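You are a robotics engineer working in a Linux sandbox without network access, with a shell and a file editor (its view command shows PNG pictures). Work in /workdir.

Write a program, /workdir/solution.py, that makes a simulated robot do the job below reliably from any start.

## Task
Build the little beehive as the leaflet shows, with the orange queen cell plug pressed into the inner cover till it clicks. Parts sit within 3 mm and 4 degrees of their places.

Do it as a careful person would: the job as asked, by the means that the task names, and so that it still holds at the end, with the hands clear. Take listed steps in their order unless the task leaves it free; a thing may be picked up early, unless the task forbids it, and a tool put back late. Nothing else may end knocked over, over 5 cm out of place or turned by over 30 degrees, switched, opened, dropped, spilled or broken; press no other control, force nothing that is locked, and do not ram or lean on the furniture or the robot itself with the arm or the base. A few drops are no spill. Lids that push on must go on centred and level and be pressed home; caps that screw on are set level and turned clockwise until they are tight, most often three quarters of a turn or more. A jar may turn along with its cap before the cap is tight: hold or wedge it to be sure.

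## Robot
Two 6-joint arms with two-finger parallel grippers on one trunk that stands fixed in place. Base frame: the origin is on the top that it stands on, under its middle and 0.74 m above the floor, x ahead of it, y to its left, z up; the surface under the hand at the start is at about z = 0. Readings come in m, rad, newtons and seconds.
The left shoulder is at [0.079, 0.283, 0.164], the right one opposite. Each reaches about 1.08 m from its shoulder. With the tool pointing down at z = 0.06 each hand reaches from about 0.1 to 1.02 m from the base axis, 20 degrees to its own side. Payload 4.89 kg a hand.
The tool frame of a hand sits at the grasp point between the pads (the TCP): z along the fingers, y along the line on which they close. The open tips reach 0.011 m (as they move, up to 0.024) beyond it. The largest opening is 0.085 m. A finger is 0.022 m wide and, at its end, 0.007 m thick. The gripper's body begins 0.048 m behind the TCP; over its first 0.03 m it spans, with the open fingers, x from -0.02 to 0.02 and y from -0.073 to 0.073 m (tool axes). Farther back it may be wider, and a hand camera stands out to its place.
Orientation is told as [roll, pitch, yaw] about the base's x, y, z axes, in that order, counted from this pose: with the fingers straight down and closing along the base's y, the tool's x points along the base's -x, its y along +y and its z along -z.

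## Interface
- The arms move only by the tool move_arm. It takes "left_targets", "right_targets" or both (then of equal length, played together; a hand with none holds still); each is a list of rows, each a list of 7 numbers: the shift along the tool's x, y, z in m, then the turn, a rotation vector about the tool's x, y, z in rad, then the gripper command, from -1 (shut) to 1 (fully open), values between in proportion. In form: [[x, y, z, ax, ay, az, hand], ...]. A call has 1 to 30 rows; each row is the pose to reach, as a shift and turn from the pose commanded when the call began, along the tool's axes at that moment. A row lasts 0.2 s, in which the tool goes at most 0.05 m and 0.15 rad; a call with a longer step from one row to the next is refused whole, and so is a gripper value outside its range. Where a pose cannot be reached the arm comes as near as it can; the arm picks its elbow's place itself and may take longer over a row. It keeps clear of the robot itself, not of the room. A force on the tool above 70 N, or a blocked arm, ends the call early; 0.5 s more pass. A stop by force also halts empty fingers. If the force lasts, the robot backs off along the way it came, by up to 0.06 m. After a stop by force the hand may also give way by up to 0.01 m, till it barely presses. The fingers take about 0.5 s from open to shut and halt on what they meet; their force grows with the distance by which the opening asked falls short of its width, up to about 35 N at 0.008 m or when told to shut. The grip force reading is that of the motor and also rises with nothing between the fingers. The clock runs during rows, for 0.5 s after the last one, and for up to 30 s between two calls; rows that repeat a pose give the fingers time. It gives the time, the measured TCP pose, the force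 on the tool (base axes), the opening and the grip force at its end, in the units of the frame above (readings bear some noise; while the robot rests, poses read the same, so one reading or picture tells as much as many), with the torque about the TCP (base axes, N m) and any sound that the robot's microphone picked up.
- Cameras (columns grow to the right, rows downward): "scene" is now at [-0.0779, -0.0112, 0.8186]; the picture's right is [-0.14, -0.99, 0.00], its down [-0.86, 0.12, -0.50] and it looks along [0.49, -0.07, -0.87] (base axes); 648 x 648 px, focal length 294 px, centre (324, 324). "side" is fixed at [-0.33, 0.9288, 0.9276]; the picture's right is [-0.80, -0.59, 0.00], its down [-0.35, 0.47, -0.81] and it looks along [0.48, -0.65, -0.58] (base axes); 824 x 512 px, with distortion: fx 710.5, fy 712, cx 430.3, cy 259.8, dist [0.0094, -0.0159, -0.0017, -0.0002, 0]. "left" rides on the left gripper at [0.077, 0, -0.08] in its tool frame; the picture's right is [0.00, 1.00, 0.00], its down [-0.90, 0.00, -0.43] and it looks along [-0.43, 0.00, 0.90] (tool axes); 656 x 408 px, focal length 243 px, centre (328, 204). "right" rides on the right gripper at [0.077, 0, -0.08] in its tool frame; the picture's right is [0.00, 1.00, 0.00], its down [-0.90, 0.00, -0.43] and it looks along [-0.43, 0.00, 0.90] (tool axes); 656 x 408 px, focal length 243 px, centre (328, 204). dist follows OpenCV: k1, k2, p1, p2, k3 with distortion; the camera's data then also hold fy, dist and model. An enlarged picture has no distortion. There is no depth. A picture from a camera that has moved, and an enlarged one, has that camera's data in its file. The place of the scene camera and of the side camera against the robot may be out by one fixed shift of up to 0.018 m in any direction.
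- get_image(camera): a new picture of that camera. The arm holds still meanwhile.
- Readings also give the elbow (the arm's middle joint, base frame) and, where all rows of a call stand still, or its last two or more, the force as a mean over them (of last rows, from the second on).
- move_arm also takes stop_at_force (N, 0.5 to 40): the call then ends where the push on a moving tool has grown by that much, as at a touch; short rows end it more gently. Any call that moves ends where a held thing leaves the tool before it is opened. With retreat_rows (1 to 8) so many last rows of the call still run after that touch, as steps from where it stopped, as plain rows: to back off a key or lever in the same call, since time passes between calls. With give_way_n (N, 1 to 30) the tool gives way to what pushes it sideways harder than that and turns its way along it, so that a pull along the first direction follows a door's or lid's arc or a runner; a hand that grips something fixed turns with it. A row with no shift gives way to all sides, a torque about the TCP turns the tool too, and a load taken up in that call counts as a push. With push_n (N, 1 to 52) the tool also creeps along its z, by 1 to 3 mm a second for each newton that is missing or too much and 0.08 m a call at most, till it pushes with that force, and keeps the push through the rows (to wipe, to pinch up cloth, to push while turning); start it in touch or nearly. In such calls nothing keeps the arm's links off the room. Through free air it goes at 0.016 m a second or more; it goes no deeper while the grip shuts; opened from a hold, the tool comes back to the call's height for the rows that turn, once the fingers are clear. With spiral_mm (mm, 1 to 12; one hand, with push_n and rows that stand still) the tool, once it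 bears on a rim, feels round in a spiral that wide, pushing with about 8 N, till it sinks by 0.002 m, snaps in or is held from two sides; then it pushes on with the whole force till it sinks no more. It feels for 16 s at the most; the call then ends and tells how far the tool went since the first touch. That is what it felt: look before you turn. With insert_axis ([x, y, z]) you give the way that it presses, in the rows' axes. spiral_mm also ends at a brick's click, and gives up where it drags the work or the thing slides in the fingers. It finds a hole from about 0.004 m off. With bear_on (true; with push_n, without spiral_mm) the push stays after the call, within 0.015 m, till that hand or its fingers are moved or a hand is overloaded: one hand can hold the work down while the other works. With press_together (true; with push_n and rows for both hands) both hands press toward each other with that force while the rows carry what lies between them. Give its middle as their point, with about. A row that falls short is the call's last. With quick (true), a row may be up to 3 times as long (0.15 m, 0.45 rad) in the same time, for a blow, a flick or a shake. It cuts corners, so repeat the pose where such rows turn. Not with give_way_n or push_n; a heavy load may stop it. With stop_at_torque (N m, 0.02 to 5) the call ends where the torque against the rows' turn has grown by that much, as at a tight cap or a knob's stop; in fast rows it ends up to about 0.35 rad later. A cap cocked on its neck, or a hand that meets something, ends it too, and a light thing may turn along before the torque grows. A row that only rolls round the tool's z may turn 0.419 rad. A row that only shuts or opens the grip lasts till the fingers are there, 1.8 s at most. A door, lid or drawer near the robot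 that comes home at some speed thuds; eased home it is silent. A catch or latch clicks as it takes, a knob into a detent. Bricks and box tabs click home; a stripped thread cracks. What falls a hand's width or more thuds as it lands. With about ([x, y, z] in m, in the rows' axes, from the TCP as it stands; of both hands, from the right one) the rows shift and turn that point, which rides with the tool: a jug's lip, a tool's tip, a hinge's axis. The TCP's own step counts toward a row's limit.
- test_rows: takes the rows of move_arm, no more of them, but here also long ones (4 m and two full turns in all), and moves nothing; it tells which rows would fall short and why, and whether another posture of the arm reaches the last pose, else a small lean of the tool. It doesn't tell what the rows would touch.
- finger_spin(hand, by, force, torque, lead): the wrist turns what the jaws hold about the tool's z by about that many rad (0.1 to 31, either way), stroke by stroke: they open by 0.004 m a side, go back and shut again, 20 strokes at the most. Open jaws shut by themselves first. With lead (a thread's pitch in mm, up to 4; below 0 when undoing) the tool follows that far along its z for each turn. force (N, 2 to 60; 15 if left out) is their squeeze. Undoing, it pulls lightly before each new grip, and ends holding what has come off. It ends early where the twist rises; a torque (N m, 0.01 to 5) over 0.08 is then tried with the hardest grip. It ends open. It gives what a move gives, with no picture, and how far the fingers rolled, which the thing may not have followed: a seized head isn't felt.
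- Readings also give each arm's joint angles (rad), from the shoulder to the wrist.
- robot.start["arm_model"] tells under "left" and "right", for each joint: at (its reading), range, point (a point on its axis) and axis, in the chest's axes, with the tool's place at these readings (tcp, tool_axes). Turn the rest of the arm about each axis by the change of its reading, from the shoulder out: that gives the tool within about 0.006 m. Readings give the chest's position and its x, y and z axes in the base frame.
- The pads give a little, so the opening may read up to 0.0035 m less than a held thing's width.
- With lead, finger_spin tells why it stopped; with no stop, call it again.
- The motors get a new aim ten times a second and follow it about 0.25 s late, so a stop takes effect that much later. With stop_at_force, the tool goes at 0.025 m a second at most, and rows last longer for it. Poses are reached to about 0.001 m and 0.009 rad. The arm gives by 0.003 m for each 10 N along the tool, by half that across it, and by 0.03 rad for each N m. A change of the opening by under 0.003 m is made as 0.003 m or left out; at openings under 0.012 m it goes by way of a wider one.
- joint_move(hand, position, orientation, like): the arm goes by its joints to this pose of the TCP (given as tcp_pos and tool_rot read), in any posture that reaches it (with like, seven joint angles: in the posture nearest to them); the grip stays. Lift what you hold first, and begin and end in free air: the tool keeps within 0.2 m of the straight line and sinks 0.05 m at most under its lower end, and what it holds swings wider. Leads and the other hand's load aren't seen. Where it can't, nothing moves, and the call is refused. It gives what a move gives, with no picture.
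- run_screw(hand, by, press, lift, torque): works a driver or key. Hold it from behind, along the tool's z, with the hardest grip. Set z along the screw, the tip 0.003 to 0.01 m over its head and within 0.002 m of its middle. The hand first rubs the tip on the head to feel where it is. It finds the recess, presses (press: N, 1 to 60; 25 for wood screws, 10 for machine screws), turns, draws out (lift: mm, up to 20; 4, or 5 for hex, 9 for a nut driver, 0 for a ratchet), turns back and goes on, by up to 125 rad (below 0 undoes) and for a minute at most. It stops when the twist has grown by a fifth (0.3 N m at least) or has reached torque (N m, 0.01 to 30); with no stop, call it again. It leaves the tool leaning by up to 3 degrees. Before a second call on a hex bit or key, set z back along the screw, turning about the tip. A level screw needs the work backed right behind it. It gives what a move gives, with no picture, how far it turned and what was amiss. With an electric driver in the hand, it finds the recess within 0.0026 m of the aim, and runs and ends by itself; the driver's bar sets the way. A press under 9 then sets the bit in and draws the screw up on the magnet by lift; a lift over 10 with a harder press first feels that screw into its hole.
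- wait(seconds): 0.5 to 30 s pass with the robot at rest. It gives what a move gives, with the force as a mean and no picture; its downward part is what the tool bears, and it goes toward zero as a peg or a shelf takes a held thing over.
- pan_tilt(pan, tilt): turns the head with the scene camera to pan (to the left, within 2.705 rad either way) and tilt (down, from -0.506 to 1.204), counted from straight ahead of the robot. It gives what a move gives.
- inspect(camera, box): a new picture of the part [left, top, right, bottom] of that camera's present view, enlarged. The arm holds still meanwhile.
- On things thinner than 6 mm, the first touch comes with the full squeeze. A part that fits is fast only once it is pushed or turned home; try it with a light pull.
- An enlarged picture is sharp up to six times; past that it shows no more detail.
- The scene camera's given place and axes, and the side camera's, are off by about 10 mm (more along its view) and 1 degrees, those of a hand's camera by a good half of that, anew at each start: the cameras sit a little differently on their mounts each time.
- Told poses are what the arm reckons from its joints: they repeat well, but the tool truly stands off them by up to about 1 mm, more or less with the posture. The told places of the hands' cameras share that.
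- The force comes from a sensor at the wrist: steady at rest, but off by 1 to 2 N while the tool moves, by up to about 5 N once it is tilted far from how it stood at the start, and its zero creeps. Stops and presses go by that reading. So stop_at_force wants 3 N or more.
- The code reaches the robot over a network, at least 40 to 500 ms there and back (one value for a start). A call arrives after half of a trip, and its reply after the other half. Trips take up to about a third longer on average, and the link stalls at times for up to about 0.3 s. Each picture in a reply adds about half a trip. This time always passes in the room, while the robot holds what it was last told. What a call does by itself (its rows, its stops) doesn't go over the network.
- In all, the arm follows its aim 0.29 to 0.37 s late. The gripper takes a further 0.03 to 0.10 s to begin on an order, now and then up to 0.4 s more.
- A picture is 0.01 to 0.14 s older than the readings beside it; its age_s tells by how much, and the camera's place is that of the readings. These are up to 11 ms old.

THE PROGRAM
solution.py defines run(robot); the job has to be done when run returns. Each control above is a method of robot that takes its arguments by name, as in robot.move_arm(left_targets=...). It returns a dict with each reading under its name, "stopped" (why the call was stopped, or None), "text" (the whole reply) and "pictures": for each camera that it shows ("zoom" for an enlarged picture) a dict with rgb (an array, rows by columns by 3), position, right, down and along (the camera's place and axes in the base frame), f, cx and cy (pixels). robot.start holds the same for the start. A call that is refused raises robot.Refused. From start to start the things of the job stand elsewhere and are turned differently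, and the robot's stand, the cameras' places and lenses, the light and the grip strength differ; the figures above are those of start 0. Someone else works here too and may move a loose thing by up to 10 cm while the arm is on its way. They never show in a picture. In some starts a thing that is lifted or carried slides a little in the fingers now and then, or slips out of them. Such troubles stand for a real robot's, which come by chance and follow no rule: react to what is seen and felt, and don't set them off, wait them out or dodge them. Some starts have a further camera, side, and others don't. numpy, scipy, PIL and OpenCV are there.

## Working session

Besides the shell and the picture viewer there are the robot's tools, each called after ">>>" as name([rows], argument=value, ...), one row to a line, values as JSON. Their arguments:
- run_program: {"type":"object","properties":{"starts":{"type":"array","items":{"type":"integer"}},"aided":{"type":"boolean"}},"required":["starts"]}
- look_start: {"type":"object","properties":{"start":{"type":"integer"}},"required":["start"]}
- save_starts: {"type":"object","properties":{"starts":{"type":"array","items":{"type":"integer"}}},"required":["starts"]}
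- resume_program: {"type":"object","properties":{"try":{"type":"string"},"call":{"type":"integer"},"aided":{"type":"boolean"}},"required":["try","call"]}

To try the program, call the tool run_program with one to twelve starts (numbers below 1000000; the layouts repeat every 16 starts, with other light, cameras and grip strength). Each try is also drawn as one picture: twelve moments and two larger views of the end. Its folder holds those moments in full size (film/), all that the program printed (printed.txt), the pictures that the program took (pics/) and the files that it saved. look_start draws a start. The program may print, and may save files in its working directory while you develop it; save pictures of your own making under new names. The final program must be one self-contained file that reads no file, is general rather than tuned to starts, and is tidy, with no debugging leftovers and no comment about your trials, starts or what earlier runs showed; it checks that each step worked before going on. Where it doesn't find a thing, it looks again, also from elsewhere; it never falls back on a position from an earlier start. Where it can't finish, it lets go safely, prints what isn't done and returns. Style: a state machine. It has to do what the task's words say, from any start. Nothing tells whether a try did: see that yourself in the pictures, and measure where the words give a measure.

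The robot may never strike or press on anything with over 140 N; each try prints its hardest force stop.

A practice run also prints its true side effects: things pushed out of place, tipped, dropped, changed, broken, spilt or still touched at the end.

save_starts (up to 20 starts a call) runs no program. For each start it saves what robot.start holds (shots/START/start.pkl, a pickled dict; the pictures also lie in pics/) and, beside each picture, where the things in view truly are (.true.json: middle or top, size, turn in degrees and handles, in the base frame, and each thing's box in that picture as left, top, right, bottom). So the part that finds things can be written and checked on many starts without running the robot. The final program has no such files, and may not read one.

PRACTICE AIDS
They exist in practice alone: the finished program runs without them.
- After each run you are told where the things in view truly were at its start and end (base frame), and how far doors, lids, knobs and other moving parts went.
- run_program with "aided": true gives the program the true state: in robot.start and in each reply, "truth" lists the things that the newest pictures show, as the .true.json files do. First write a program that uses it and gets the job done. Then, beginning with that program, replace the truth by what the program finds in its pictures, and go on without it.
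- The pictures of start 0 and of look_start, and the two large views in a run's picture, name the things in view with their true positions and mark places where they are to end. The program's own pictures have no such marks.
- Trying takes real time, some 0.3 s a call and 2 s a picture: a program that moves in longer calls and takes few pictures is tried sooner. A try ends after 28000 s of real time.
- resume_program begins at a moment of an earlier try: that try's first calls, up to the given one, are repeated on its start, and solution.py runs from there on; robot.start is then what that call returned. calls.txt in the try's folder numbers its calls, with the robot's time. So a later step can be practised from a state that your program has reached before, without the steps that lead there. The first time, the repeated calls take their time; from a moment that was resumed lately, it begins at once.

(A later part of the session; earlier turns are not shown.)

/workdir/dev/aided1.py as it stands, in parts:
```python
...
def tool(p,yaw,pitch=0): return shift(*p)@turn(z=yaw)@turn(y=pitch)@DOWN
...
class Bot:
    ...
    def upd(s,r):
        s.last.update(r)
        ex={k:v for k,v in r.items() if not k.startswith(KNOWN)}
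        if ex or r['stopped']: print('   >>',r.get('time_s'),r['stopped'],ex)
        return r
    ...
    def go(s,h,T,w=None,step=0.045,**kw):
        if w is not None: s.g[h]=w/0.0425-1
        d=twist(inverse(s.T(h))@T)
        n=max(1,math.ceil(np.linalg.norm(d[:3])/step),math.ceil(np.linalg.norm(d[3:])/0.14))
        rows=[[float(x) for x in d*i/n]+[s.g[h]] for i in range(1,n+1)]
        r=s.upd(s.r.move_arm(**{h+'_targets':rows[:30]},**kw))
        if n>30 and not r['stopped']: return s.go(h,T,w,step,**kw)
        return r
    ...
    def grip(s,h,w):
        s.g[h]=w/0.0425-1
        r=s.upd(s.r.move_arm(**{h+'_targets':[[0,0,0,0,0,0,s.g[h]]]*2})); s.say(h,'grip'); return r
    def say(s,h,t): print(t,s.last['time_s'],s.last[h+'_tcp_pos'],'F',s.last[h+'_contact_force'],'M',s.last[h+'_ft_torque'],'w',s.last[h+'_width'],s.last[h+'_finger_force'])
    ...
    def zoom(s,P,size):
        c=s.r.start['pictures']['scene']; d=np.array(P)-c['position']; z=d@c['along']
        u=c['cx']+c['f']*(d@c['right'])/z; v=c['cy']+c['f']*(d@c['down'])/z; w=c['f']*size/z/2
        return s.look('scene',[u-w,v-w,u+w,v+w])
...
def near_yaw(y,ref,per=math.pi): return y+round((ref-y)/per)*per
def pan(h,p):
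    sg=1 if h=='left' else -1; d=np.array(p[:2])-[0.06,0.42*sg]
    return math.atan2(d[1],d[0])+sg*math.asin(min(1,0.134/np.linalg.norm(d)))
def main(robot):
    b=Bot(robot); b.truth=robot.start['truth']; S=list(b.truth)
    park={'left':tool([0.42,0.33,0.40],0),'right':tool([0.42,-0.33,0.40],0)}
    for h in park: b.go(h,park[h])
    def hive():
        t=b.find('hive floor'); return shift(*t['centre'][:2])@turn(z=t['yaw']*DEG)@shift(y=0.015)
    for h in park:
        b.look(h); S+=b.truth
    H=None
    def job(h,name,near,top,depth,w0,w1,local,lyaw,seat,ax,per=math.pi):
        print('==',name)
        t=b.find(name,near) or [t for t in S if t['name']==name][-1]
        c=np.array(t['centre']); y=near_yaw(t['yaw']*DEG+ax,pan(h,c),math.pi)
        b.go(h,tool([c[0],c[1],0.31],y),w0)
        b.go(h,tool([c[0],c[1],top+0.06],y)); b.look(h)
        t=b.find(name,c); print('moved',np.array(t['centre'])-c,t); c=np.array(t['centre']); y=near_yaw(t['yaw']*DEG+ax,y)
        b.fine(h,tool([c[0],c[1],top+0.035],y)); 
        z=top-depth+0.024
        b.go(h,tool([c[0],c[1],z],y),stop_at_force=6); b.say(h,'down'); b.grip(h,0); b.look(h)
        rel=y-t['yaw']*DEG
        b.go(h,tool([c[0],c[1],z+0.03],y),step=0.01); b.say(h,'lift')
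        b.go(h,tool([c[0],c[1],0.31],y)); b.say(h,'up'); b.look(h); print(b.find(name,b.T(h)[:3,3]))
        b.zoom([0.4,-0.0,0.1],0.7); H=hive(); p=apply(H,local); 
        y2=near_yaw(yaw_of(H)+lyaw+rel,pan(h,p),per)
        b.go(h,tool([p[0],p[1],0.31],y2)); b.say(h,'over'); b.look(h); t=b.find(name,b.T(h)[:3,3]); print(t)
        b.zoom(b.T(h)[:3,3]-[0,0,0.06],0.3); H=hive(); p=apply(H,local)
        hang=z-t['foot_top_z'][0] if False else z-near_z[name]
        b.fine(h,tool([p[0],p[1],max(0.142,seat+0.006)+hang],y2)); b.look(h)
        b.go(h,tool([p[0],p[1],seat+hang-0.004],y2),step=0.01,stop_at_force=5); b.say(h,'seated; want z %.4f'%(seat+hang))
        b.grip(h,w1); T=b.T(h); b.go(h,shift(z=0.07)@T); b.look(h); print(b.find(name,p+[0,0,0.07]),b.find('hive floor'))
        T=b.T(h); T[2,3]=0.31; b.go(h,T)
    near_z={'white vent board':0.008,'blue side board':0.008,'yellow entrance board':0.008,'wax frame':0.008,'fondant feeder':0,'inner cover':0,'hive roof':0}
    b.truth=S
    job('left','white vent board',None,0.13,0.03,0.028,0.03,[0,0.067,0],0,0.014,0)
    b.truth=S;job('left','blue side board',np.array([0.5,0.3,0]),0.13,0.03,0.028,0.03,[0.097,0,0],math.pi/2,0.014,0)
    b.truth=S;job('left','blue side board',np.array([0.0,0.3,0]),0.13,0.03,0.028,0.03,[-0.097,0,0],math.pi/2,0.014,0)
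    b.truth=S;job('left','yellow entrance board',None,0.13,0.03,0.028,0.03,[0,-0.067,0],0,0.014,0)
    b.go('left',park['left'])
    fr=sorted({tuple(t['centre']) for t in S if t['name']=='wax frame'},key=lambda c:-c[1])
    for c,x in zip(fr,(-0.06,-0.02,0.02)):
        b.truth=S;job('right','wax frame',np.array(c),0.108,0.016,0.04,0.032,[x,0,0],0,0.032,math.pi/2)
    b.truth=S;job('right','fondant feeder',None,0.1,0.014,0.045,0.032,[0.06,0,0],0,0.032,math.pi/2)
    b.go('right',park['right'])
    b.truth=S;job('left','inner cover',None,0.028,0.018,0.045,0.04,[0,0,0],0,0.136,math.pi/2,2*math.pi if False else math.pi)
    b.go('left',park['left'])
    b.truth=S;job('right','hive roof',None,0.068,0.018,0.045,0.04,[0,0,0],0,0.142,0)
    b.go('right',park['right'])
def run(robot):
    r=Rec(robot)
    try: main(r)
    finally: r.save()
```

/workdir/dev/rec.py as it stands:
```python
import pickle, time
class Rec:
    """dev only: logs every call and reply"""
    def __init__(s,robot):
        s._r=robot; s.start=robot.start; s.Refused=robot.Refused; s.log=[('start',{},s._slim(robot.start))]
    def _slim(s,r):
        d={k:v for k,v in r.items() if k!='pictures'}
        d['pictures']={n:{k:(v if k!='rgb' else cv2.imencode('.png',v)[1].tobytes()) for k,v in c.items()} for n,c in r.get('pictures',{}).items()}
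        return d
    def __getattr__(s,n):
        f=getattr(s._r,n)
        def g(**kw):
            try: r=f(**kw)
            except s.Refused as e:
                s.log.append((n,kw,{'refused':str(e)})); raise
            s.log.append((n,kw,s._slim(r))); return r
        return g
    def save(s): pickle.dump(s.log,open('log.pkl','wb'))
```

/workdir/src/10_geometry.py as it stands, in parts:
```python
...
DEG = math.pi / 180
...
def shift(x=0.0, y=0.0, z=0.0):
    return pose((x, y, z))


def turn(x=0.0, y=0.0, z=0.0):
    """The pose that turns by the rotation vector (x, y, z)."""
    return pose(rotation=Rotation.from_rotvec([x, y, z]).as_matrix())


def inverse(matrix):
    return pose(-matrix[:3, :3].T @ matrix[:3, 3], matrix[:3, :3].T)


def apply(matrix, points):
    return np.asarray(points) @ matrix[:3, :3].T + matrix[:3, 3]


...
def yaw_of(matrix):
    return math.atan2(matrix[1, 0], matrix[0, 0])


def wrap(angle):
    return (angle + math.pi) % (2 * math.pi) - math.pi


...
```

View /workdir/tmp/a.png

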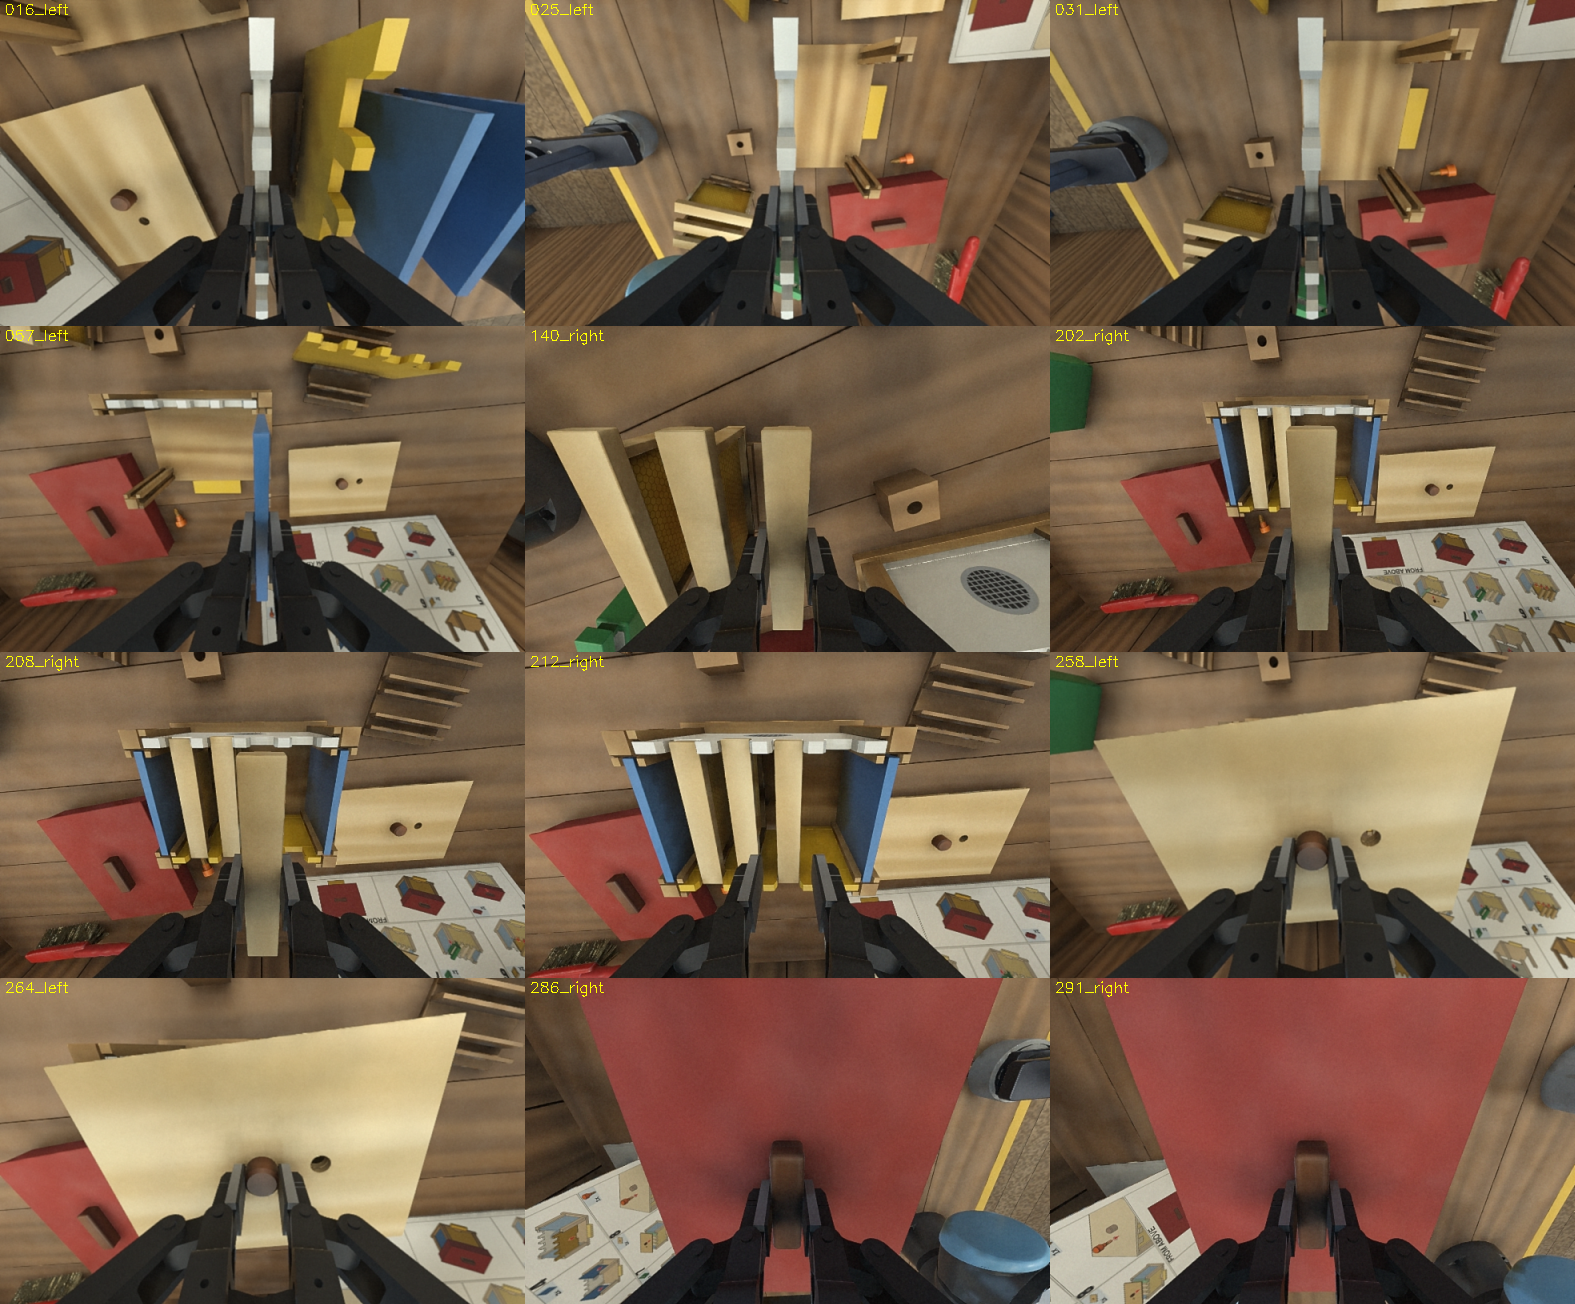

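View /workdir/tmp/b.png

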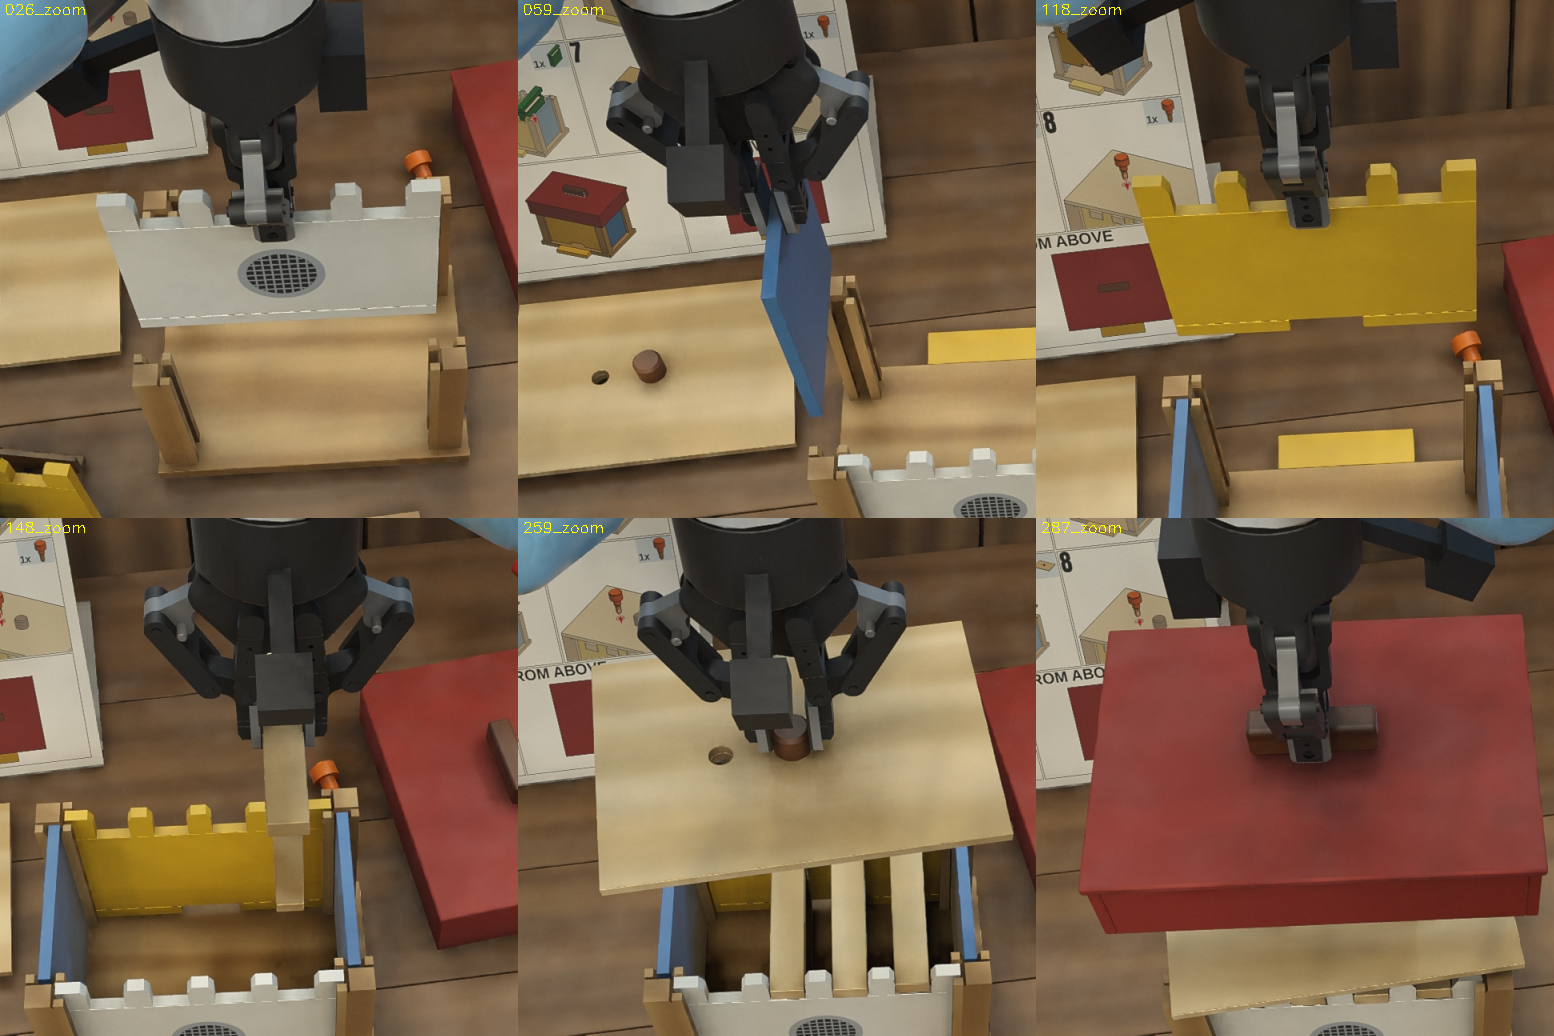

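```bash
cd /workdir; python3 - <<'EOF'
s=open('dev/aided1.py').read()
a=s.index('def main(robot)'); b=s.index('def run(robot)')
new='''def main(robot):
    b=Bot(robot)
    park={'left':tool([0.42,0.33,0.40],0),'right':tool([0.42,-0.33,0.40],0)}
    for h in park: b.go(h,park[h])
    S=list(robot.start['truth'])
    for h in park:
        b.look(h); S+=b.truth
    def find(name,near):
        b.truth=b.last['truth']; return b.find(name,near)
    def look(h): b.last['truth']=b.look(h)['truth']
    Hs=[[t for t in S if t['name']=='hive floor'][0]]
    def hive():
        t=find('hive floor',None)
        if t: Hs[0]=t
        t=Hs[0]; return shift(*t['centre'][:2])@turn(z=t['yaw']*DEG)@shift(y=0.015)
    def job(h,name,near,top,depth,w0,w1,local,lyaw,seat,ax,per=math.pi):
        t=sorted([t for t in S if t['name']==name],key=lambda t:0 if near is None else np.linalg.norm(t['centre']-near))[0]
        c=np.array(t['centre']); y=near_yaw(t['yaw']*DEG+ax,pan(h,c),math.pi)
        b.go(h,tool([c[0],c[1],0.31],y),w0)
        b.go(h,tool([c[0],c[1],top+0.045],y)); look(h)
        for k in range(2):
            t=find(name,c); d=np.array(t['centre'])-c; c=np.array(t['centre']); y=near_yaw(t['yaw']*DEG+ax,y)
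            if np.abs(d).max()>0.0015: print('MOVED',name,d,t['tilt']); b.go(h,tool([c[0],c[1],top+0.045],y)); look(h)
        z=top-depth+0.024
        b.go(h,tool([c[0],c[1],z],y),stop_at_force=6); t=find(name,c)
        if np.abs(t['centre']-c).max()>0.0015: print('MOVED LATE',name,t['centre']-c)
        b.grip(h,0); 
        if b.last[h+'_width']<0.003: print('MISSED',name); b.go(h,tool([c[0],c[1],0.31],y),w0); return
        rel=y-t['yaw']*DEG; out=[]
        def chk():
            T=b.T(h); t=find(name,T[:3,3]-[0,0,0.05])
            out.append(np.r_[apply(inverse(T),t['centre'])*1e3,wrap(t['yaw']*DEG+rel-yaw_of(T@DOWN))/DEG,t['tilt']]); return t
        chk(); b.go(h,tool([c[0],c[1],z+0.03],y),step=0.01); chk()
        b.go(h,tool([c[0],c[1],0.32],y)); chk()
        H=hive(); p=apply(H,local); 
        y2=near_yaw(yaw_of(H)+lyaw+rel,pan(h,p),per)
        b.go(h,tool([p[0],p[1],0.32],y2)); t=chk(); look(h); H=hive(); p=apply(H,local)
        print('HELD',name,b.last[h+'_width'],b.last[h+'_finger_force'],[list(map(int,np.round(o-out[0]))) for o in out[1:]])
        if b.last[h+'_width']<0.003: print('DROPPED',t); b.zoom([0.35,0,0.05],0.8); b.grip(h,0.04); return
        hang=b.T(h)[2,3]-t['foot_top_z'][0]; off=(b.T(h)[:3,3]-t['centre']); y2-=wrap(t['yaw']*DEG+rel-y2); p=p+off
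        b.go(h,tool([p[0],p[1],max(0.144,seat+0.008)+hang],y2)); chk()
        b.go(h,tool([p[0],p[1],seat+hang-0.004],y2),step=0.01,stop_at_force=5); chk()
        print('   seat err %.1f'%((b.T(h)[2,3]-seat-hang)*1e3),[list(map(int,np.round(o-out[0]))) for o in out[-2:]])
        b.grip(h,w1); T=b.T(h); T[2,3]=0.31; b.go(h,T)
    job('left','white vent board',None,0.13,0.036,0.028,0.03,[0,0.067,0],0,0.014,0)
    job('left','blue side board',np.array([0.5,0.2,0]),0.13,0.036,0.028,0.03,[0.097,0,0],math.pi/2,0.014,0)
    job('left','blue side board',np.array([0.0,0.2,0]),0.13,0.036,0.028,0.03,[-0.097,0,0],math.pi/2,0.014,0)
    job('left','yellow entrance board',None,0.13,0.036,0.028,0.03,[0,-0.067,0],0,0.014,0)
    b.go('left',park['left'])
    fr=sorted({tuple(t['centre']) for t in S if t['name']=='wax frame'},key=lambda c:-c[1])
    for c,x in zip(fr,(-0.06,-0.02,0.02)):
        job('right','wax frame',np.array(c),0.108,0.03,0.04,0.031,[x,0,0],0,0.026,math.pi/2)
    job('right','fondant feeder',None,0.1,0.02,0.045,0.031,[0.06,0,0],0,0.026,math.pi/2)
    b.go('right',park['right'])
    job('left','inner cover',None,0.028,0.019,0.045,0.04,[0,0,0],0,0.136,math.pi/2)
    b.go('left',park['left'])
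    job('right','hive roof',None,0.068,0.018,0.045,0.04,[0,0,0],0,0.148,0)
    b.go('right',park['right'])
'''
s=s[:a]+new+s[b:]
s=s.replace("s.say(h,'grip'); ","").replace("if ex or r['stopped']:","if ex or (r['stopped'] and 'as much as was asked' not in r['stopped']):")
open('dev/aided2.py','w').write(s)
EOF
cat src/10_geometry.py dev/rec.py dev/aided2.py > solution.py
```

```text
(no output)
```

>>> run_program(starts=[3,19,35,51,67,10,26,42,58,74,83,90], aided=true)

```text
start 3: the program ran to its end; ended at 249 s after 126 calls; force stops 0; side effects: none; picture: runs/007_start3/film.png
truly, at the start (base frame, m): hive floor middle [0.425, -0.006, 0.068], turned -90.0 degrees; blue side board middle [0.175, 0.299, 0.069], turned -108.0 degrees; blue side board middle [0.216, 0.286, 0.069], turned -108.0 degrees; yellow entrance board middle [0.258, 0.272, 0.069], turned -108.0 degrees; white vent board middle [0.3, 0.258, 0.069], turned -108.0 degrees; wax frame middle [0.239, -0.201, 0.058], turned -110.0 degrees; wax frame middle [0.223, -0.245, 0.058], turned -110.0 degrees; wax frame middle [0.207, -0.288, 0.058], turned -110.0 degrees; fondant feeder middle [0.401, -0.334, 0.05], turned 20.0 degrees; inner cover middle [0.464, 0.293, 0.014], turned 73.0 degrees; hive roof middle [0.586, -0.287, 0.034], turned -89.0 degrees; queen cell plug middle [0.251, 0.038, 0.008], turned -68.0 degrees; beehive leaflet middle [0.702, 0.285, 0.133], turned -89.0 degrees; board rack middle [0.237, 0.279, 0.013], turned -108.0 degrees; hand brush middle [0.74, -0.42, 0.039], turned -82.0 degrees; frame rack middle [0.223, -0.245, 0.011], turned -110.0 degrees
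truly, at the end (base frame, m): hive floor middle [0.425, -0.006, 0.068], turned -90.0 degrees; blue side board middle [0.175, 0.299, 0.069], turned -108.0 degrees; blue side board middle [0.441, -0.103, 0.075], turned 180.0 degrees; yellow entrance board middle [0.373, -0.006, 0.075], turned 90.0 degrees; white vent board middle [0.507, -0.006, 0.075], turned 90.0 degrees; wax frame middle [0.44, 0.055, 0.076], turned -90.0 degrees; wax frame middle [0.44, 0.015, 0.076], turned -90.0 degrees; wax frame middle [0.216, -0.29, 0.058], turned -110.0 degrees; fondant feeder middle [0.439, -0.066, 0.076], turned 90.0 degrees; inner cover middle [0.44, -0.006, 0.147], turned 91.0 degrees; hive roof middle [0.441, -0.006, 0.157], turned 90.0 degrees; queen cell plug middle [0.251, 0.038, 0.008], turned -68.0 degrees; beehive leaflet middle [0.702, 0.285, 0.133], turned -89.0 degrees; board rack middle [0.237, 0.279, 0.013], turned -108.0 degrees; frame rack middle [0.224, -0.245, 0.011], turned -110.0 degrees
unk or arm so far': '67 N', 'stops so far': 1}
   >> 197.0 None {'hardest press of base, trunk or arm so far': '67 N', 'stops so far': 1}
   >> 199.1 None {'hardest press of base, trunk or arm so far': '67 N', 'stops so far': 1}
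   >> 201.9 None {'hardest press of base, trunk or arm so far': '67 N', 'stops so far': 1}
   >> 204.0 None {'hardest press of base, trunk or arm so far': '67 N', 'stops so far': 1}
   >> 205.4 None {'hardest press of base, trunk or arm so far': '67 N', 'stops so far': 1}
   >> 207.5 None {'hardest press of base, trunk or arm so far': '67 N', 'stops so far': 1}
   >> 210.6 None {'hardest press of base, trunk or arm so far': '67 N', 'stops so far': 1}
HELD inner cover 0.0221 42.4 [[0, 0, 0, 0, 0], [0, 0, 0, 0, 0], [0, 0, 0, 0, 0]]
   >> 213.7 None {'hardest press of base, trunk or arm so far': '67 N', 'stops so far': 1}
   >> 215.0 None {'hardest press of base, trunk or arm so far': '67 N', 'stops so far': 1}
   seat err -2.5 [[0, 0, -1, 1, 0], [0, 1, 0, 0, 1]]
   >> 216.9 None {'hardest press of base, trunk or arm so far': '67 N', 'stops so far': 1}
   >> 218.5 None {'hardest press of base, trunk or arm so far': '67 N', 'stops so far': 1}
   >> 221.0 None {'hardest press of base, trunk or arm so far': '67 N', 'stops so far': 1}
   >> 224.2 None {'hardest press of base, trunk or arm so far': '67 N', 'stops so far': 1}
   >> 226.2 None {'hardest press of base, trunk or arm so far': '67 N', 'stops so far': 1}
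   >> 229.0 None {'hardest press of base, trunk or arm so far': '67 N', 'stops so far': 1}
   >> 230.5 None {'hardest press of base, trunk or arm so far': '67 N', 'stops so far': 1}
   >> 231.9 None {'hardest press of base, trunk or arm so far': '67 N', 'stops so far': 1}
   >> 233.8 None {'hardest press of base, trunk or arm so far': '67 N', 'stops so far': 1}
   >> 239.2 None {'hardest press of base, trunk or arm so far': '67 N', 'stops so far': 1}
HELD hive roof 0.0182 42.9 [[0, 0, 0, 0, 0], [0, 0, 0, 0, 0], [0, -1, 0, 0, 0]]
   >> 241.0 None {'hardest press of base, trunk or arm so far': '67 N', 'stops so far': 1}
   >> 242.3 None {'hardest press of base, trunk or arm so far': '67 N', 'stops so far': 1}
   seat err -4.3 [[0, 0, -1, -1, 0], [0, -1, 0, 0, 0]]
   >> 243.8 None {'hardest press of base, trunk or arm so far': '67 N', 'stops so far': 1}
   >> 245.2 None {'hardest press of base, trunk or arm so far': '67 N', 'stops so far': 1}
   >> 248.6 None {'hardest press of base, trunk or arm so far': '67 N', 'stops so far': 1}

start 19: the program ran to its end; ended at 231 s after 126 calls; force stops 0; side effects: none; picture: runs/007_start19/film.png
truly, at the start (base frame, m): hive floor middle [0.425, -0.006, 0.068], turned -90.0 degrees; blue side board middle [0.175, 0.299, 0.069], turned -108.0 degrees; blue side board middle [0.216, 0.286, 0.069], turned -108.0 degrees; yellow entrance board middle [0.258, 0.272, 0.069], turned -108.0 degrees; white vent board middle [0.3, 0.258, 0.069], turned -108.0 degrees; wax frame middle [0.239, -0.201, 0.058], turned -110.0 degrees; wax frame middle [0.223, -0.245, 0.058], turned -110.0 degrees; wax frame middle [0.207, -0.288, 0.058], turned -110.0 degrees; fondant feeder middle [0.401, -0.334, 0.05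], turned 20.0 degrees; inner cover middle [0.464, 0.293, 0.014], turned 73.0 degrees; hive roof middle [0.586, -0.287, 0.034], turned -89.0 degrees; queen cell plug middle [0.251, 0.038, 0.008], turned -68.0 degrees; beehive leaflet middle [0.702, 0.285, 0.133], turned -89.0 degrees; board rack middle [0.237, 0.279, 0.013], turned -108.0 degrees
truly, at the end (base frame, m): hive floor middle [0.425, -0.006, 0.068], turned -90.0 degrees; blue side board middle [0.175, 0.299, 0.069], turned -108.0 degrees; blue side board middle [0.439, -0.103, 0.075], turned 180.0 degrees; yellow entrance board middle [0.373, -0.006, 0.075], turned 90.0 degrees; white vent board middle [0.507, -0.006, 0.075], turned 90.0 degrees; wax frame middle [0.439, 0.054, 0.076], turned -90.0 degrees; wax frame middle [0.44, 0.013, 0.076], turned -90.0 degrees; wax frame middle [0.216, -0.29, 0.058], turned -110.0 degrees; fondant feeder middle [0.441, -0.066, 0.076], turned 90.0 degrees; inner cover middle [0.441, -0.007, 0.144], turned 90.0 degrees; hive roof middle [0.44, -0.006, 0.154], turned 90.0 degrees; queen cell plug middle [0.251, 0.038, 0.008], turned -68.0 degrees; beehive leaflet middle [0.702, 0.285, 0.133], turned -89.0 degrees; board rack middle [0.237, 0.279, 0.013], turned -108.0 degrees; frame rack middle [0.224, -0.245, 0.011], turned -110.0 degrees
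dest press of base, trunk or arm so far': '73 N', 'stops so far': 2}
   >> 188.1 None {'hardest press of base, trunk or arm so far': '73 N', 'stops so far': 2}
   >> 189.8 None {'hardest press of base, trunk or arm so far': '73 N', 'stops so far': 2}
   >> 191.1 None {'hardest press of base, trunk or arm so far': '73 N', 'stops so far': 2}
   >> 193.1 None {'hardest press of base, trunk or arm so far': '73 N', 'stops so far': 2}
   >> 195.5 None {'hardest press of base, trunk or arm so far': '73 N', 'stops so far': 2}
HELD inner cover 0.022 37.3 [[0, 0, 0, -1, 0], [0, 0, 0, -1, 0], [0, 0, 0, -1, 0]]
   >> 197.3 None {'hardest press of base, trunk or arm so far': '73 N', 'stops so far': 2}
   >> 198.8 stopped in row 2 (left hand): the force on the tool changed by as much as was asked; the commanded pose now lies on the row's line, as far along as the tool got {'hardest press of base, trunk or arm so far': '73 N', 'stops so far': 2}
   seat err -1.2 [[0, 0, 0, -1, 0], [0, 0, 1, -1, 0]]
   >> 200.2 None {'hardest press of base, trunk or arm so far': '73 N', 'stops so far': 2}
   >> 201.8 None {'hardest press of base, trunk or arm so far': '73 N', 'stops so far': 2}
   >> 204.2 None {'hardest press of base, trunk or arm so far': '73 N', 'stops so far': 2}
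   >> 207.6 None {'hardest press of base, trunk or arm so far': '73 N', 'stops so far': 2}
   >> 209.3 None {'hardest press of base, trunk or arm so far': '73 N', 'stops so far': 2}
   >> 212.0 None {'hardest press of base, trunk or arm so far': '73 N', 'stops so far': 2}
   >> 213.5 None {'hardest press of base, trunk or arm so far': '73 N', 'stops so far': 2}
   >> 214.8 None {'hardest press of base, trunk or arm so far': '73 N', 'stops so far': 2}
   >> 216.6 None {'hardest press of base, trunk or arm so far': '73 N', 'stops so far': 2}
   >> 222.0 None {'hardest press of base, trunk or arm so far': '73 N', 'stops so far': 2}
HELD hive roof 0.018 37.7 [[-1, 0, -1, 0, 0], [-1, 0, 0, 1, 1], [1, -1, 6, 0, 1]]
   >> 223.5 None {'hardest press of base, trunk or arm so far': '73 N', 'stops so far': 2}
   >> 224.9 None {'hardest press of base, trunk or arm so far': '73 N', 'stops so far': 2}
   seat err -3.9 [[0, -1, 7, 0, 0], [0, -1, 7, 0, 0]]
   >> 226.2 None {'hardest press of base, trunk or arm so far': '73 N', 'stops so far': 2}
   >> 227.4 None {'hardest press of base, trunk or arm so far': '73 N', 'stops so far': 2}
   >> 230.7 None {'hardest press of base, trunk or arm so far': '73 N', 'stops so far': 2}

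start 35: the program ran to its end; ended at 244 s after 128 calls; force stops 0; side effects: none; picture: runs/007_start35/film.png
truly, at the start (base frame, m): hive floor middle [0.425, -0.006, 0.068], turned -90.0 degrees; blue side board middle [0.175, 0.299, 0.069], turned -108.0 degrees; blue side board middle [0.216, 0.286, 0.069], turned -108.0 degrees; yellow entrance board middle [0.258, 0.272, 0.069], turned -108.0 degrees; white vent board middle [0.3, 0.258, 0.069], turned -108.0 degrees; wax frame middle [0.239, -0.201, 0.058], turned -110.0 degrees; wax frame middle [0.223, -0.245, 0.058], turned -110.0 degrees; wax frame middle [0.207, -0.288, 0.058], turned -110.0 degrees; fondant feeder middle [0.401, -0.334, 0.05], turned 20.0 degrees; inner cover middle [0.464, 0.293, 0.014], turned 73.0 degrees; hive roof middle [0.586, -0.287, 0.034], turned -89.0 degrees; queen cell plug middle [0.251, 0.038, 0.008], turned -68.0 degrees; beehive leaflet middle [0.702, 0.285, 0.133], turned -89.0 degrees; board rack middle [0.237, 0.279, 0.013], turned -108.0 degrees
truly, at the end (base frame, m): hive floor middle [0.425, -0.006, 0.068], turned -90.0 degrees; blue side board middle [0.175, 0.299, 0.069], turned -108.0 degrees; blue side board middle [0.441, -0.103, 0.075], turned 180.0 degrees; yellow entrance board middle [0.373, -0.006, 0.075], turned 90.0 degrees; white vent board middle [0.506, -0.006, 0.075], turned 90.0 degrees; wax frame middle [0.44, 0.055, 0.076], turned -90.0 degrees; wax frame middle [0.441, 0.014, 0.076], turned -90.0 degrees; wax frame middle [0.216, -0.289, 0.058], turned -110.0 degrees; fondant feeder middle [0.44, -0.066, 0.076], turned 90.0 degrees; inner cover middle [0.44, -0.007, 0.144], turned 90.0 degrees;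 hive roof middle [0.44, -0.006, 0.154], turned 90.0 degrees; queen cell plug middle [0.251, 0.038, 0.008], turned -68.0 degrees; beehive leaflet middle [0.702, 0.285, 0.133], turned -89.0 degrees; board rack middle [0.237, 0.279, 0.013], turned -108.0 degrees; frame rack middle [0.224, -0.244, 0.011], turned -110.0 degrees
, trunk or arm so far': '73 N', 'stops so far': 1}
   >> 195.2 None {'hardest press of base, trunk or arm so far': '73 N', 'stops so far': 1}
   >> 197.5 None {'hardest press of base, trunk or arm so far': '73 N', 'stops so far': 1}
   >> 200.2 None {'hardest press of base, trunk or arm so far': '73 N', 'stops so far': 1}
   >> 202.3 None {'hardest press of base, trunk or arm so far': '73 N', 'stops so far': 1}
   >> 203.8 None {'hardest press of base, trunk or arm so far': '73 N', 'stops so far': 1}
   >> 205.8 None {'hardest press of base, trunk or arm so far': '73 N', 'stops so far': 1}
   >> 208.1 None {'hardest press of base, trunk or arm so far': '73 N', 'stops so far': 1}
HELD inner cover 0.022 22.5 [[0, 0, 0, -1, 0], [0, 0, 0, 0, 0], [-1, 0, 0, 0, 0]]
   >> 210.0 None {'hardest press of base, trunk or arm so far': '73 N', 'stops so far': 1}
   >> 211.3 None {'hardest press of base, trunk or arm so far': '73 N', 'stops so far': 1}
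   seat err -3.5 [[0, 1, 0, 0, 0], [0, 0, 0, 0, 0]]
   >> 212.8 None {'hardest press of base, trunk or arm so far': '73 N', 'stops so far': 1}
   >> 214.4 None {'hardest press of base, trunk or arm so far': '73 N', 'stops so far': 1}
   >> 216.9 None {'hardest press of base, trunk or arm so far': '73 N', 'stops so far': 1}
   >> 220.1 None {'hardest press of base, trunk or arm so far': '73 N', 'stops so far': 1}
   >> 222.0 None {'hardest press of base, trunk or arm so far': '73 N', 'stops so far': 1}
   >> 224.7 None {'hardest press of base, trunk or arm so far': '73 N', 'stops so far': 1}
   >> 226.1 None {'hardest press of base, trunk or arm so far': '73 N', 'stops so far': 1}
   >> 227.8 None {'hardest press of base, trunk or arm so far': '73 N', 'stops so far': 1}
   >> 229.6 None {'hardest press of base, trunk or arm so far': '73 N', 'stops so far': 1}
   >> 235.0 None {'hardest press of base, trunk or arm so far': '73 N', 'stops so far': 1}
HELD hive roof 0.0179 22.9 [[1, 0, 0, 0, 0], [1, 0, 1, 0, 0], [1, 1, 0, 0, 0]]
   >> 236.8 None {'hardest press of base, trunk or arm so far': '73 N', 'stops so far': 1}
   >> 238.1 None {'hardest press of base, trunk or arm so far': '73 N', 'stops so far': 1}
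   seat err -4.1 [[0, 0, 0, 0, 0], [0, 0, 1, 0, 0]]
   >> 239.6 None {'hardest press of base, trunk or arm so far': '73 N', 'stops so far': 1}
   >> 241.0 None {'hardest press of base, trunk or arm so far': '73 N', 'stops so far': 1}
   >> 244.2 None {'hardest press of base, trunk or arm so far': '73 N', 'stops so far': 1}

start 51: the program ran to its end; ended at 220 s after 126 calls; force stops 0; side effects: none; picture: runs/007_start51/film.png
truly, at the start (base frame, m): hive floor middle [0.425, -0.006, 0.068], turned -90.0 degrees; blue side board middle [0.175, 0.299, 0.069], turned -108.0 degrees; blue side board middle [0.216, 0.286, 0.069], turned -108.0 degrees; yellow entrance board middle [0.258, 0.272, 0.069], turned -108.0 degrees; white vent board middle [0.3, 0.258, 0.069], turned -108.0 degrees; wax frame middle [0.239, -0.201, 0.058], turned -110.0 degrees; wax frame middle [0.223, -0.245, 0.058], turned -110.0 degrees; wax frame middle [0.207, -0.288, 0.058], turned -110.0 degrees; fondant feeder middle [0.401, -0.334, 0.05], turned 20.0 degrees; inner cover middle [0.464, 0.293, 0.014], turned 73.0 degrees; hive roof middle [0.586, -0.287, 0.034], turned -89.0 degrees; queen cell plug middle [0.251, 0.038, 0.008], turned -68.0 degrees; beehive leaflet middle [0.702, 0.285, 0.133], turned -89.0 degrees; board rack middle [0.237, 0.279, 0.013], turned -108.0 degrees; cell block middle [0.226, -0.03, 0.017], turned -90.0 degrees; frame rack middle [0.223, -0.245, 0.011], turned -110.0 degrees
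truly, at the end (base frame, m): hive floor middle [0.425, -0.006, 0.068], turned -90.0 degrees; blue side board middle [0.175, 0.299, 0.069], turned -108.0 degrees; blue side board middle [0.441, -0.103, 0.075], turned 180.0 degrees; yellow entrance board middle [0.373, -0.006, 0.075], turned 90.0 degrees; white vent board middle [0.507, -0.006, 0.075], turned 90.0 degrees; wax frame middle [0.439, 0.055, 0.076], turned -90.0 degrees; wax frame middle [0.44, 0.015, 0.076], turned -90.0 degrees; wax frame middle [0.216, -0.29, 0.058], turned -110.0 degrees; fondant feeder middle [0.44, -0.066, 0.076], turned 90.0 degrees; inner cover middle [0.441, -0.006, 0.144], turned 90.0 degrees; hive roof middle [0.44, -0.006, 0.154], turned 90.0 degrees; queen cell plug middle [0.251, 0.038, 0.008], turned -68.0 degrees; beehive leaflet middle [0.702, 0.285, 0.133], turned -89.0 degrees; board rack middle [0.237, 0.279, 0.013], turned -108.0 degrees; frame rack middle [0.224, -0.245, 0.011], turned -110.0 degrees
k or arm so far': '67 N', 'stops so far': 2}
   >> 174.6 None {'hardest press of base, trunk or arm so far': '67 N', 'stops so far': 2}
   >> 176.5 None {'hardest press of base, trunk or arm so far': '67 N', 'stops so far': 2}
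   >> 179.0 None {'hardest press of base, trunk or arm so far': '67 N', 'stops so far': 2}
   >> 180.9 None {'hardest press of base, trunk or arm so far': '67 N', 'stops so far': 2}
   >> 182.3 None {'hardest press of base, trunk or arm so far': '67 N', 'stops so far': 2}
   >> 184.2 None {'hardest press of base, trunk or arm so far': '67 N', 'stops so far': 2}
   >> 186.3 None {'hardest press of base, trunk or arm so far': '67 N', 'stops so far': 2}
HELD inner cover 0.0221 33.6 [[0, 0, 0, 0, 0], [0, 0, 0, 0, 0], [0, 0, -1, 0, 0]]
   >> 188.0 None {'hardest press of base, trunk or arm so far': '67 N', 'stops so far': 2}
   >> 189.2 None {'hardest press of base, trunk or arm so far': '67 N', 'stops so far': 2}
   seat err -3.4 [[0, 0, 0, -1, 0], [0, 0, 0, 0, 0]]
   >> 190.6 None {'hardest press of base, trunk or arm so far': '67 N', 'stops so far': 2}
   >> 192.1 None {'hardest press of base, trunk or arm so far': '67 N', 'stops so far': 2}
   >> 194.4 None {'hardest press of base, trunk or arm so far': '67 N', 'stops so far': 2}
   >> 197.5 None {'hardest press of base, trunk or arm so far': '67 N', 'stops so far': 2}
   >> 199.3 None {'hardest press of base, trunk or arm so far': '67 N', 'stops so far': 2}
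   >> 201.7 None {'hardest press of base, trunk or arm so far': '67 N', 'stops so far': 2}
   >> 203.2 None {'hardest press of base, trunk or arm so far': '67 N', 'stops so far': 2}
   >> 204.8 None {'hardest press of base, trunk or arm so far': '67 N', 'stops so far': 2}
   >> 206.5 None {'hardest press of base, trunk or arm so far': '67 N', 'stops so far': 2}
   >> 211.8 None {'hardest press of base, trunk or arm so far': '67 N', 'stops so far': 2}
HELD hive roof 0.0179 34.1 [[1, -1, 0, 0, 1], [1, 0, -1, 0, 1], [0, -1, -1, 0, 1]]
   >> 213.2 None {'hardest press of base, trunk or arm so far': '67 N', 'stops so far': 2}
   >> 214.3 None {'hardest press of base, trunk or arm so far': '67 N', 'stops so far': 2}
   seat err -4.9 [[0, 0, 1, 0, 1], [0, 0, -1, 0, 0]]
   >> 215.7 None {'hardest press of base, trunk or arm so far': '67 N', 'stops so far': 2}
   >> 217.0 None {'hardest press of base, trunk or arm so far': '67 N', 'stops so far': 2}
   >> 220.1 None {'hardest press of base, trunk or arm so far': '67 N', 'stops so far': 2}

start 67: the program ran to its end; ended at 223 s after 124 calls; force stops 0; side effects: none; picture: runs/007_start67/film.png
truly, at the start (base frame, m): hive floor middle [0.425, -0.006, 0.068], turned -90.0 degrees; blue side board middle [0.175, 0.299, 0.069], turned -108.0 degrees; blue side board middle [0.216, 0.286, 0.069], turned -108.0 degrees; yellow entrance board middle [0.258, 0.272, 0.069], turned -108.0 degrees; white vent board middle [0.3, 0.258, 0.069], turned -108.0 degrees; wax frame middle [0.239, -0.201, 0.058], turned -110.0 degrees; wax frame middle [0.223, -0.245, 0.058], turned -110.0 degrees; wax frame middle [0.207, -0.288, 0.058], turned -110.0 degrees; fondant feeder middle [0.401, -0.334, 0.05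], turned 20.0 degrees; inner cover middle [0.464, 0.293, 0.014], turned 73.0 degrees; hive roof middle [0.586, -0.287, 0.034], turned -89.0 degrees; queen cell plug middle [0.251, 0.038, 0.008], turned -68.0 degrees; beehive leaflet middle [0.702, 0.285, 0.133], turned -89.0 degrees
truly, at the end (base frame, m): hive floor middle [0.425, -0.006, 0.068], turned -90.0 degrees; blue side board middle [0.175, 0.3, 0.069], turned -108.0 degrees; blue side board middle [0.441, -0.103, 0.075], turned 180.0 degrees; yellow entrance board middle [0.245, 0.276, 0.03], turned -103.0 degrees; white vent board middle [0.507, -0.006, 0.075], turned 90.0 degrees; wax frame middle [0.439, 0.055, 0.07], turned -90.0 degrees; wax frame middle [0.439, 0.014, 0.07], turned -90.0 degrees; wax frame middle [0.216, -0.289, 0.058], turned -110.0 degrees; fondant feeder middle [0.438, -0.065, 0.07], turned 90.0 degrees; inner cover middle [0.44, -0.006, 0.144], turned 90.0 degrees; hive roof middle [0.44, -0.006, 0.154], turned 90.0 degrees; queen cell plug middle [0.251, 0.038, 0.008], turned -68.0 degrees; beehive leaflet middle [0.702, 0.285, 0.133], turned -89.0 degrees; board rack middle [0.236, 0.279, 0.013], turned -108.0 degrees; frame rack middle [0.224, -0.245, 0.011], turned -110.0 degrees
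arm so far': '70 N', 'stops so far': 1}
   >> 174.7 None {'hardest press of base, trunk or arm so far': '70 N', 'stops so far': 1}
   >> 176.7 None {'hardest press of base, trunk or arm so far': '70 N', 'stops so far': 1}
   >> 179.4 None {'hardest press of base, trunk or arm so far': '70 N', 'stops so far': 1}
   >> 181.5 None {'hardest press of base, trunk or arm so far': '70 N', 'stops so far': 1}
   >> 182.9 None {'hardest press of base, trunk or arm so far': '70 N', 'stops so far': 1}
   >> 184.9 None {'hardest press of base, trunk or arm so far': '70 N', 'stops so far': 1}
   >> 187.1 None {'hardest press of base, trunk or arm so far': '70 N', 'stops so far': 1}
HELD inner cover 0.0218 41.2 [[-1, 0, 0, 0, 0], [0, 0, 0, 0, 0], [-1, 0, 4, -3, 0]]
   >> 189.0 None {'hardest press of base, trunk or arm so far': '70 N', 'stops so far': 1}
   >> 190.3 None {'hardest press of base, trunk or arm so far': '70 N', 'stops so far': 1}
   seat err -3.2 [[0, 0, 4, -3, 0], [0, 0, 4, -3, 0]]
   >> 191.7 None {'hardest press of base, trunk or arm so far': '70 N', 'stops so far': 1}
   >> 193.3 None {'hardest press of base, trunk or arm so far': '70 N', 'stops so far': 1}
   >> 195.8 None {'hardest press of base, trunk or arm so far': '70 N', 'stops so far': 1}
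   >> 199.0 None {'hardest press of base, trunk or arm so far': '70 N', 'stops so far': 1}
   >> 201.1 None {'hardest press of base, trunk or arm so far': '70 N', 'stops so far': 1}
   >> 203.7 None {'hardest press of base, trunk or arm so far': '70 N', 'stops so far': 1}
   >> 205.1 None {'hardest press of base, trunk or arm so far': '70 N', 'stops so far': 1}
   >> 206.5 None {'hardest press of base, trunk or arm so far': '70 N', 'stops so far': 1}
   >> 208.3 None {'hardest press of base, trunk or arm so far': '70 N', 'stops so far': 1}
   >> 213.7 None {'hardest press of base, trunk or arm so far': '70 N', 'stops so far': 1}
HELD hive roof 0.0179 42.1 [[0, 0, 0, 0, 0], [0, 0, 0, 0, 0], [-1, 0, 0, 0, 0]]
   >> 215.2 None {'hardest press of base, trunk or arm so far': '70 N', 'stops so far': 1}
   >> 216.5 None {'hardest press of base, trunk or arm so far': '70 N', 'stops so far': 1}
   seat err -4.6 [[-1, -1, 0, -1, 0], [-1, -1, 0, -1, 0]]
   >> 217.9 None {'hardest press of base, trunk or arm so far': '70 N', 'stops so far': 1}
   >> 219.3 None {'hardest press of base, trunk or arm so far': '70 N', 'stops so far': 1}
   >> 222.6 None {'hardest press of base, trunk or arm so far': '70 N', 'stops so far': 1}

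start 10: the program ran to its end; ended at 235 s after 131 calls; force stops 0; side effects: none; picture: runs/007_start10/film.png
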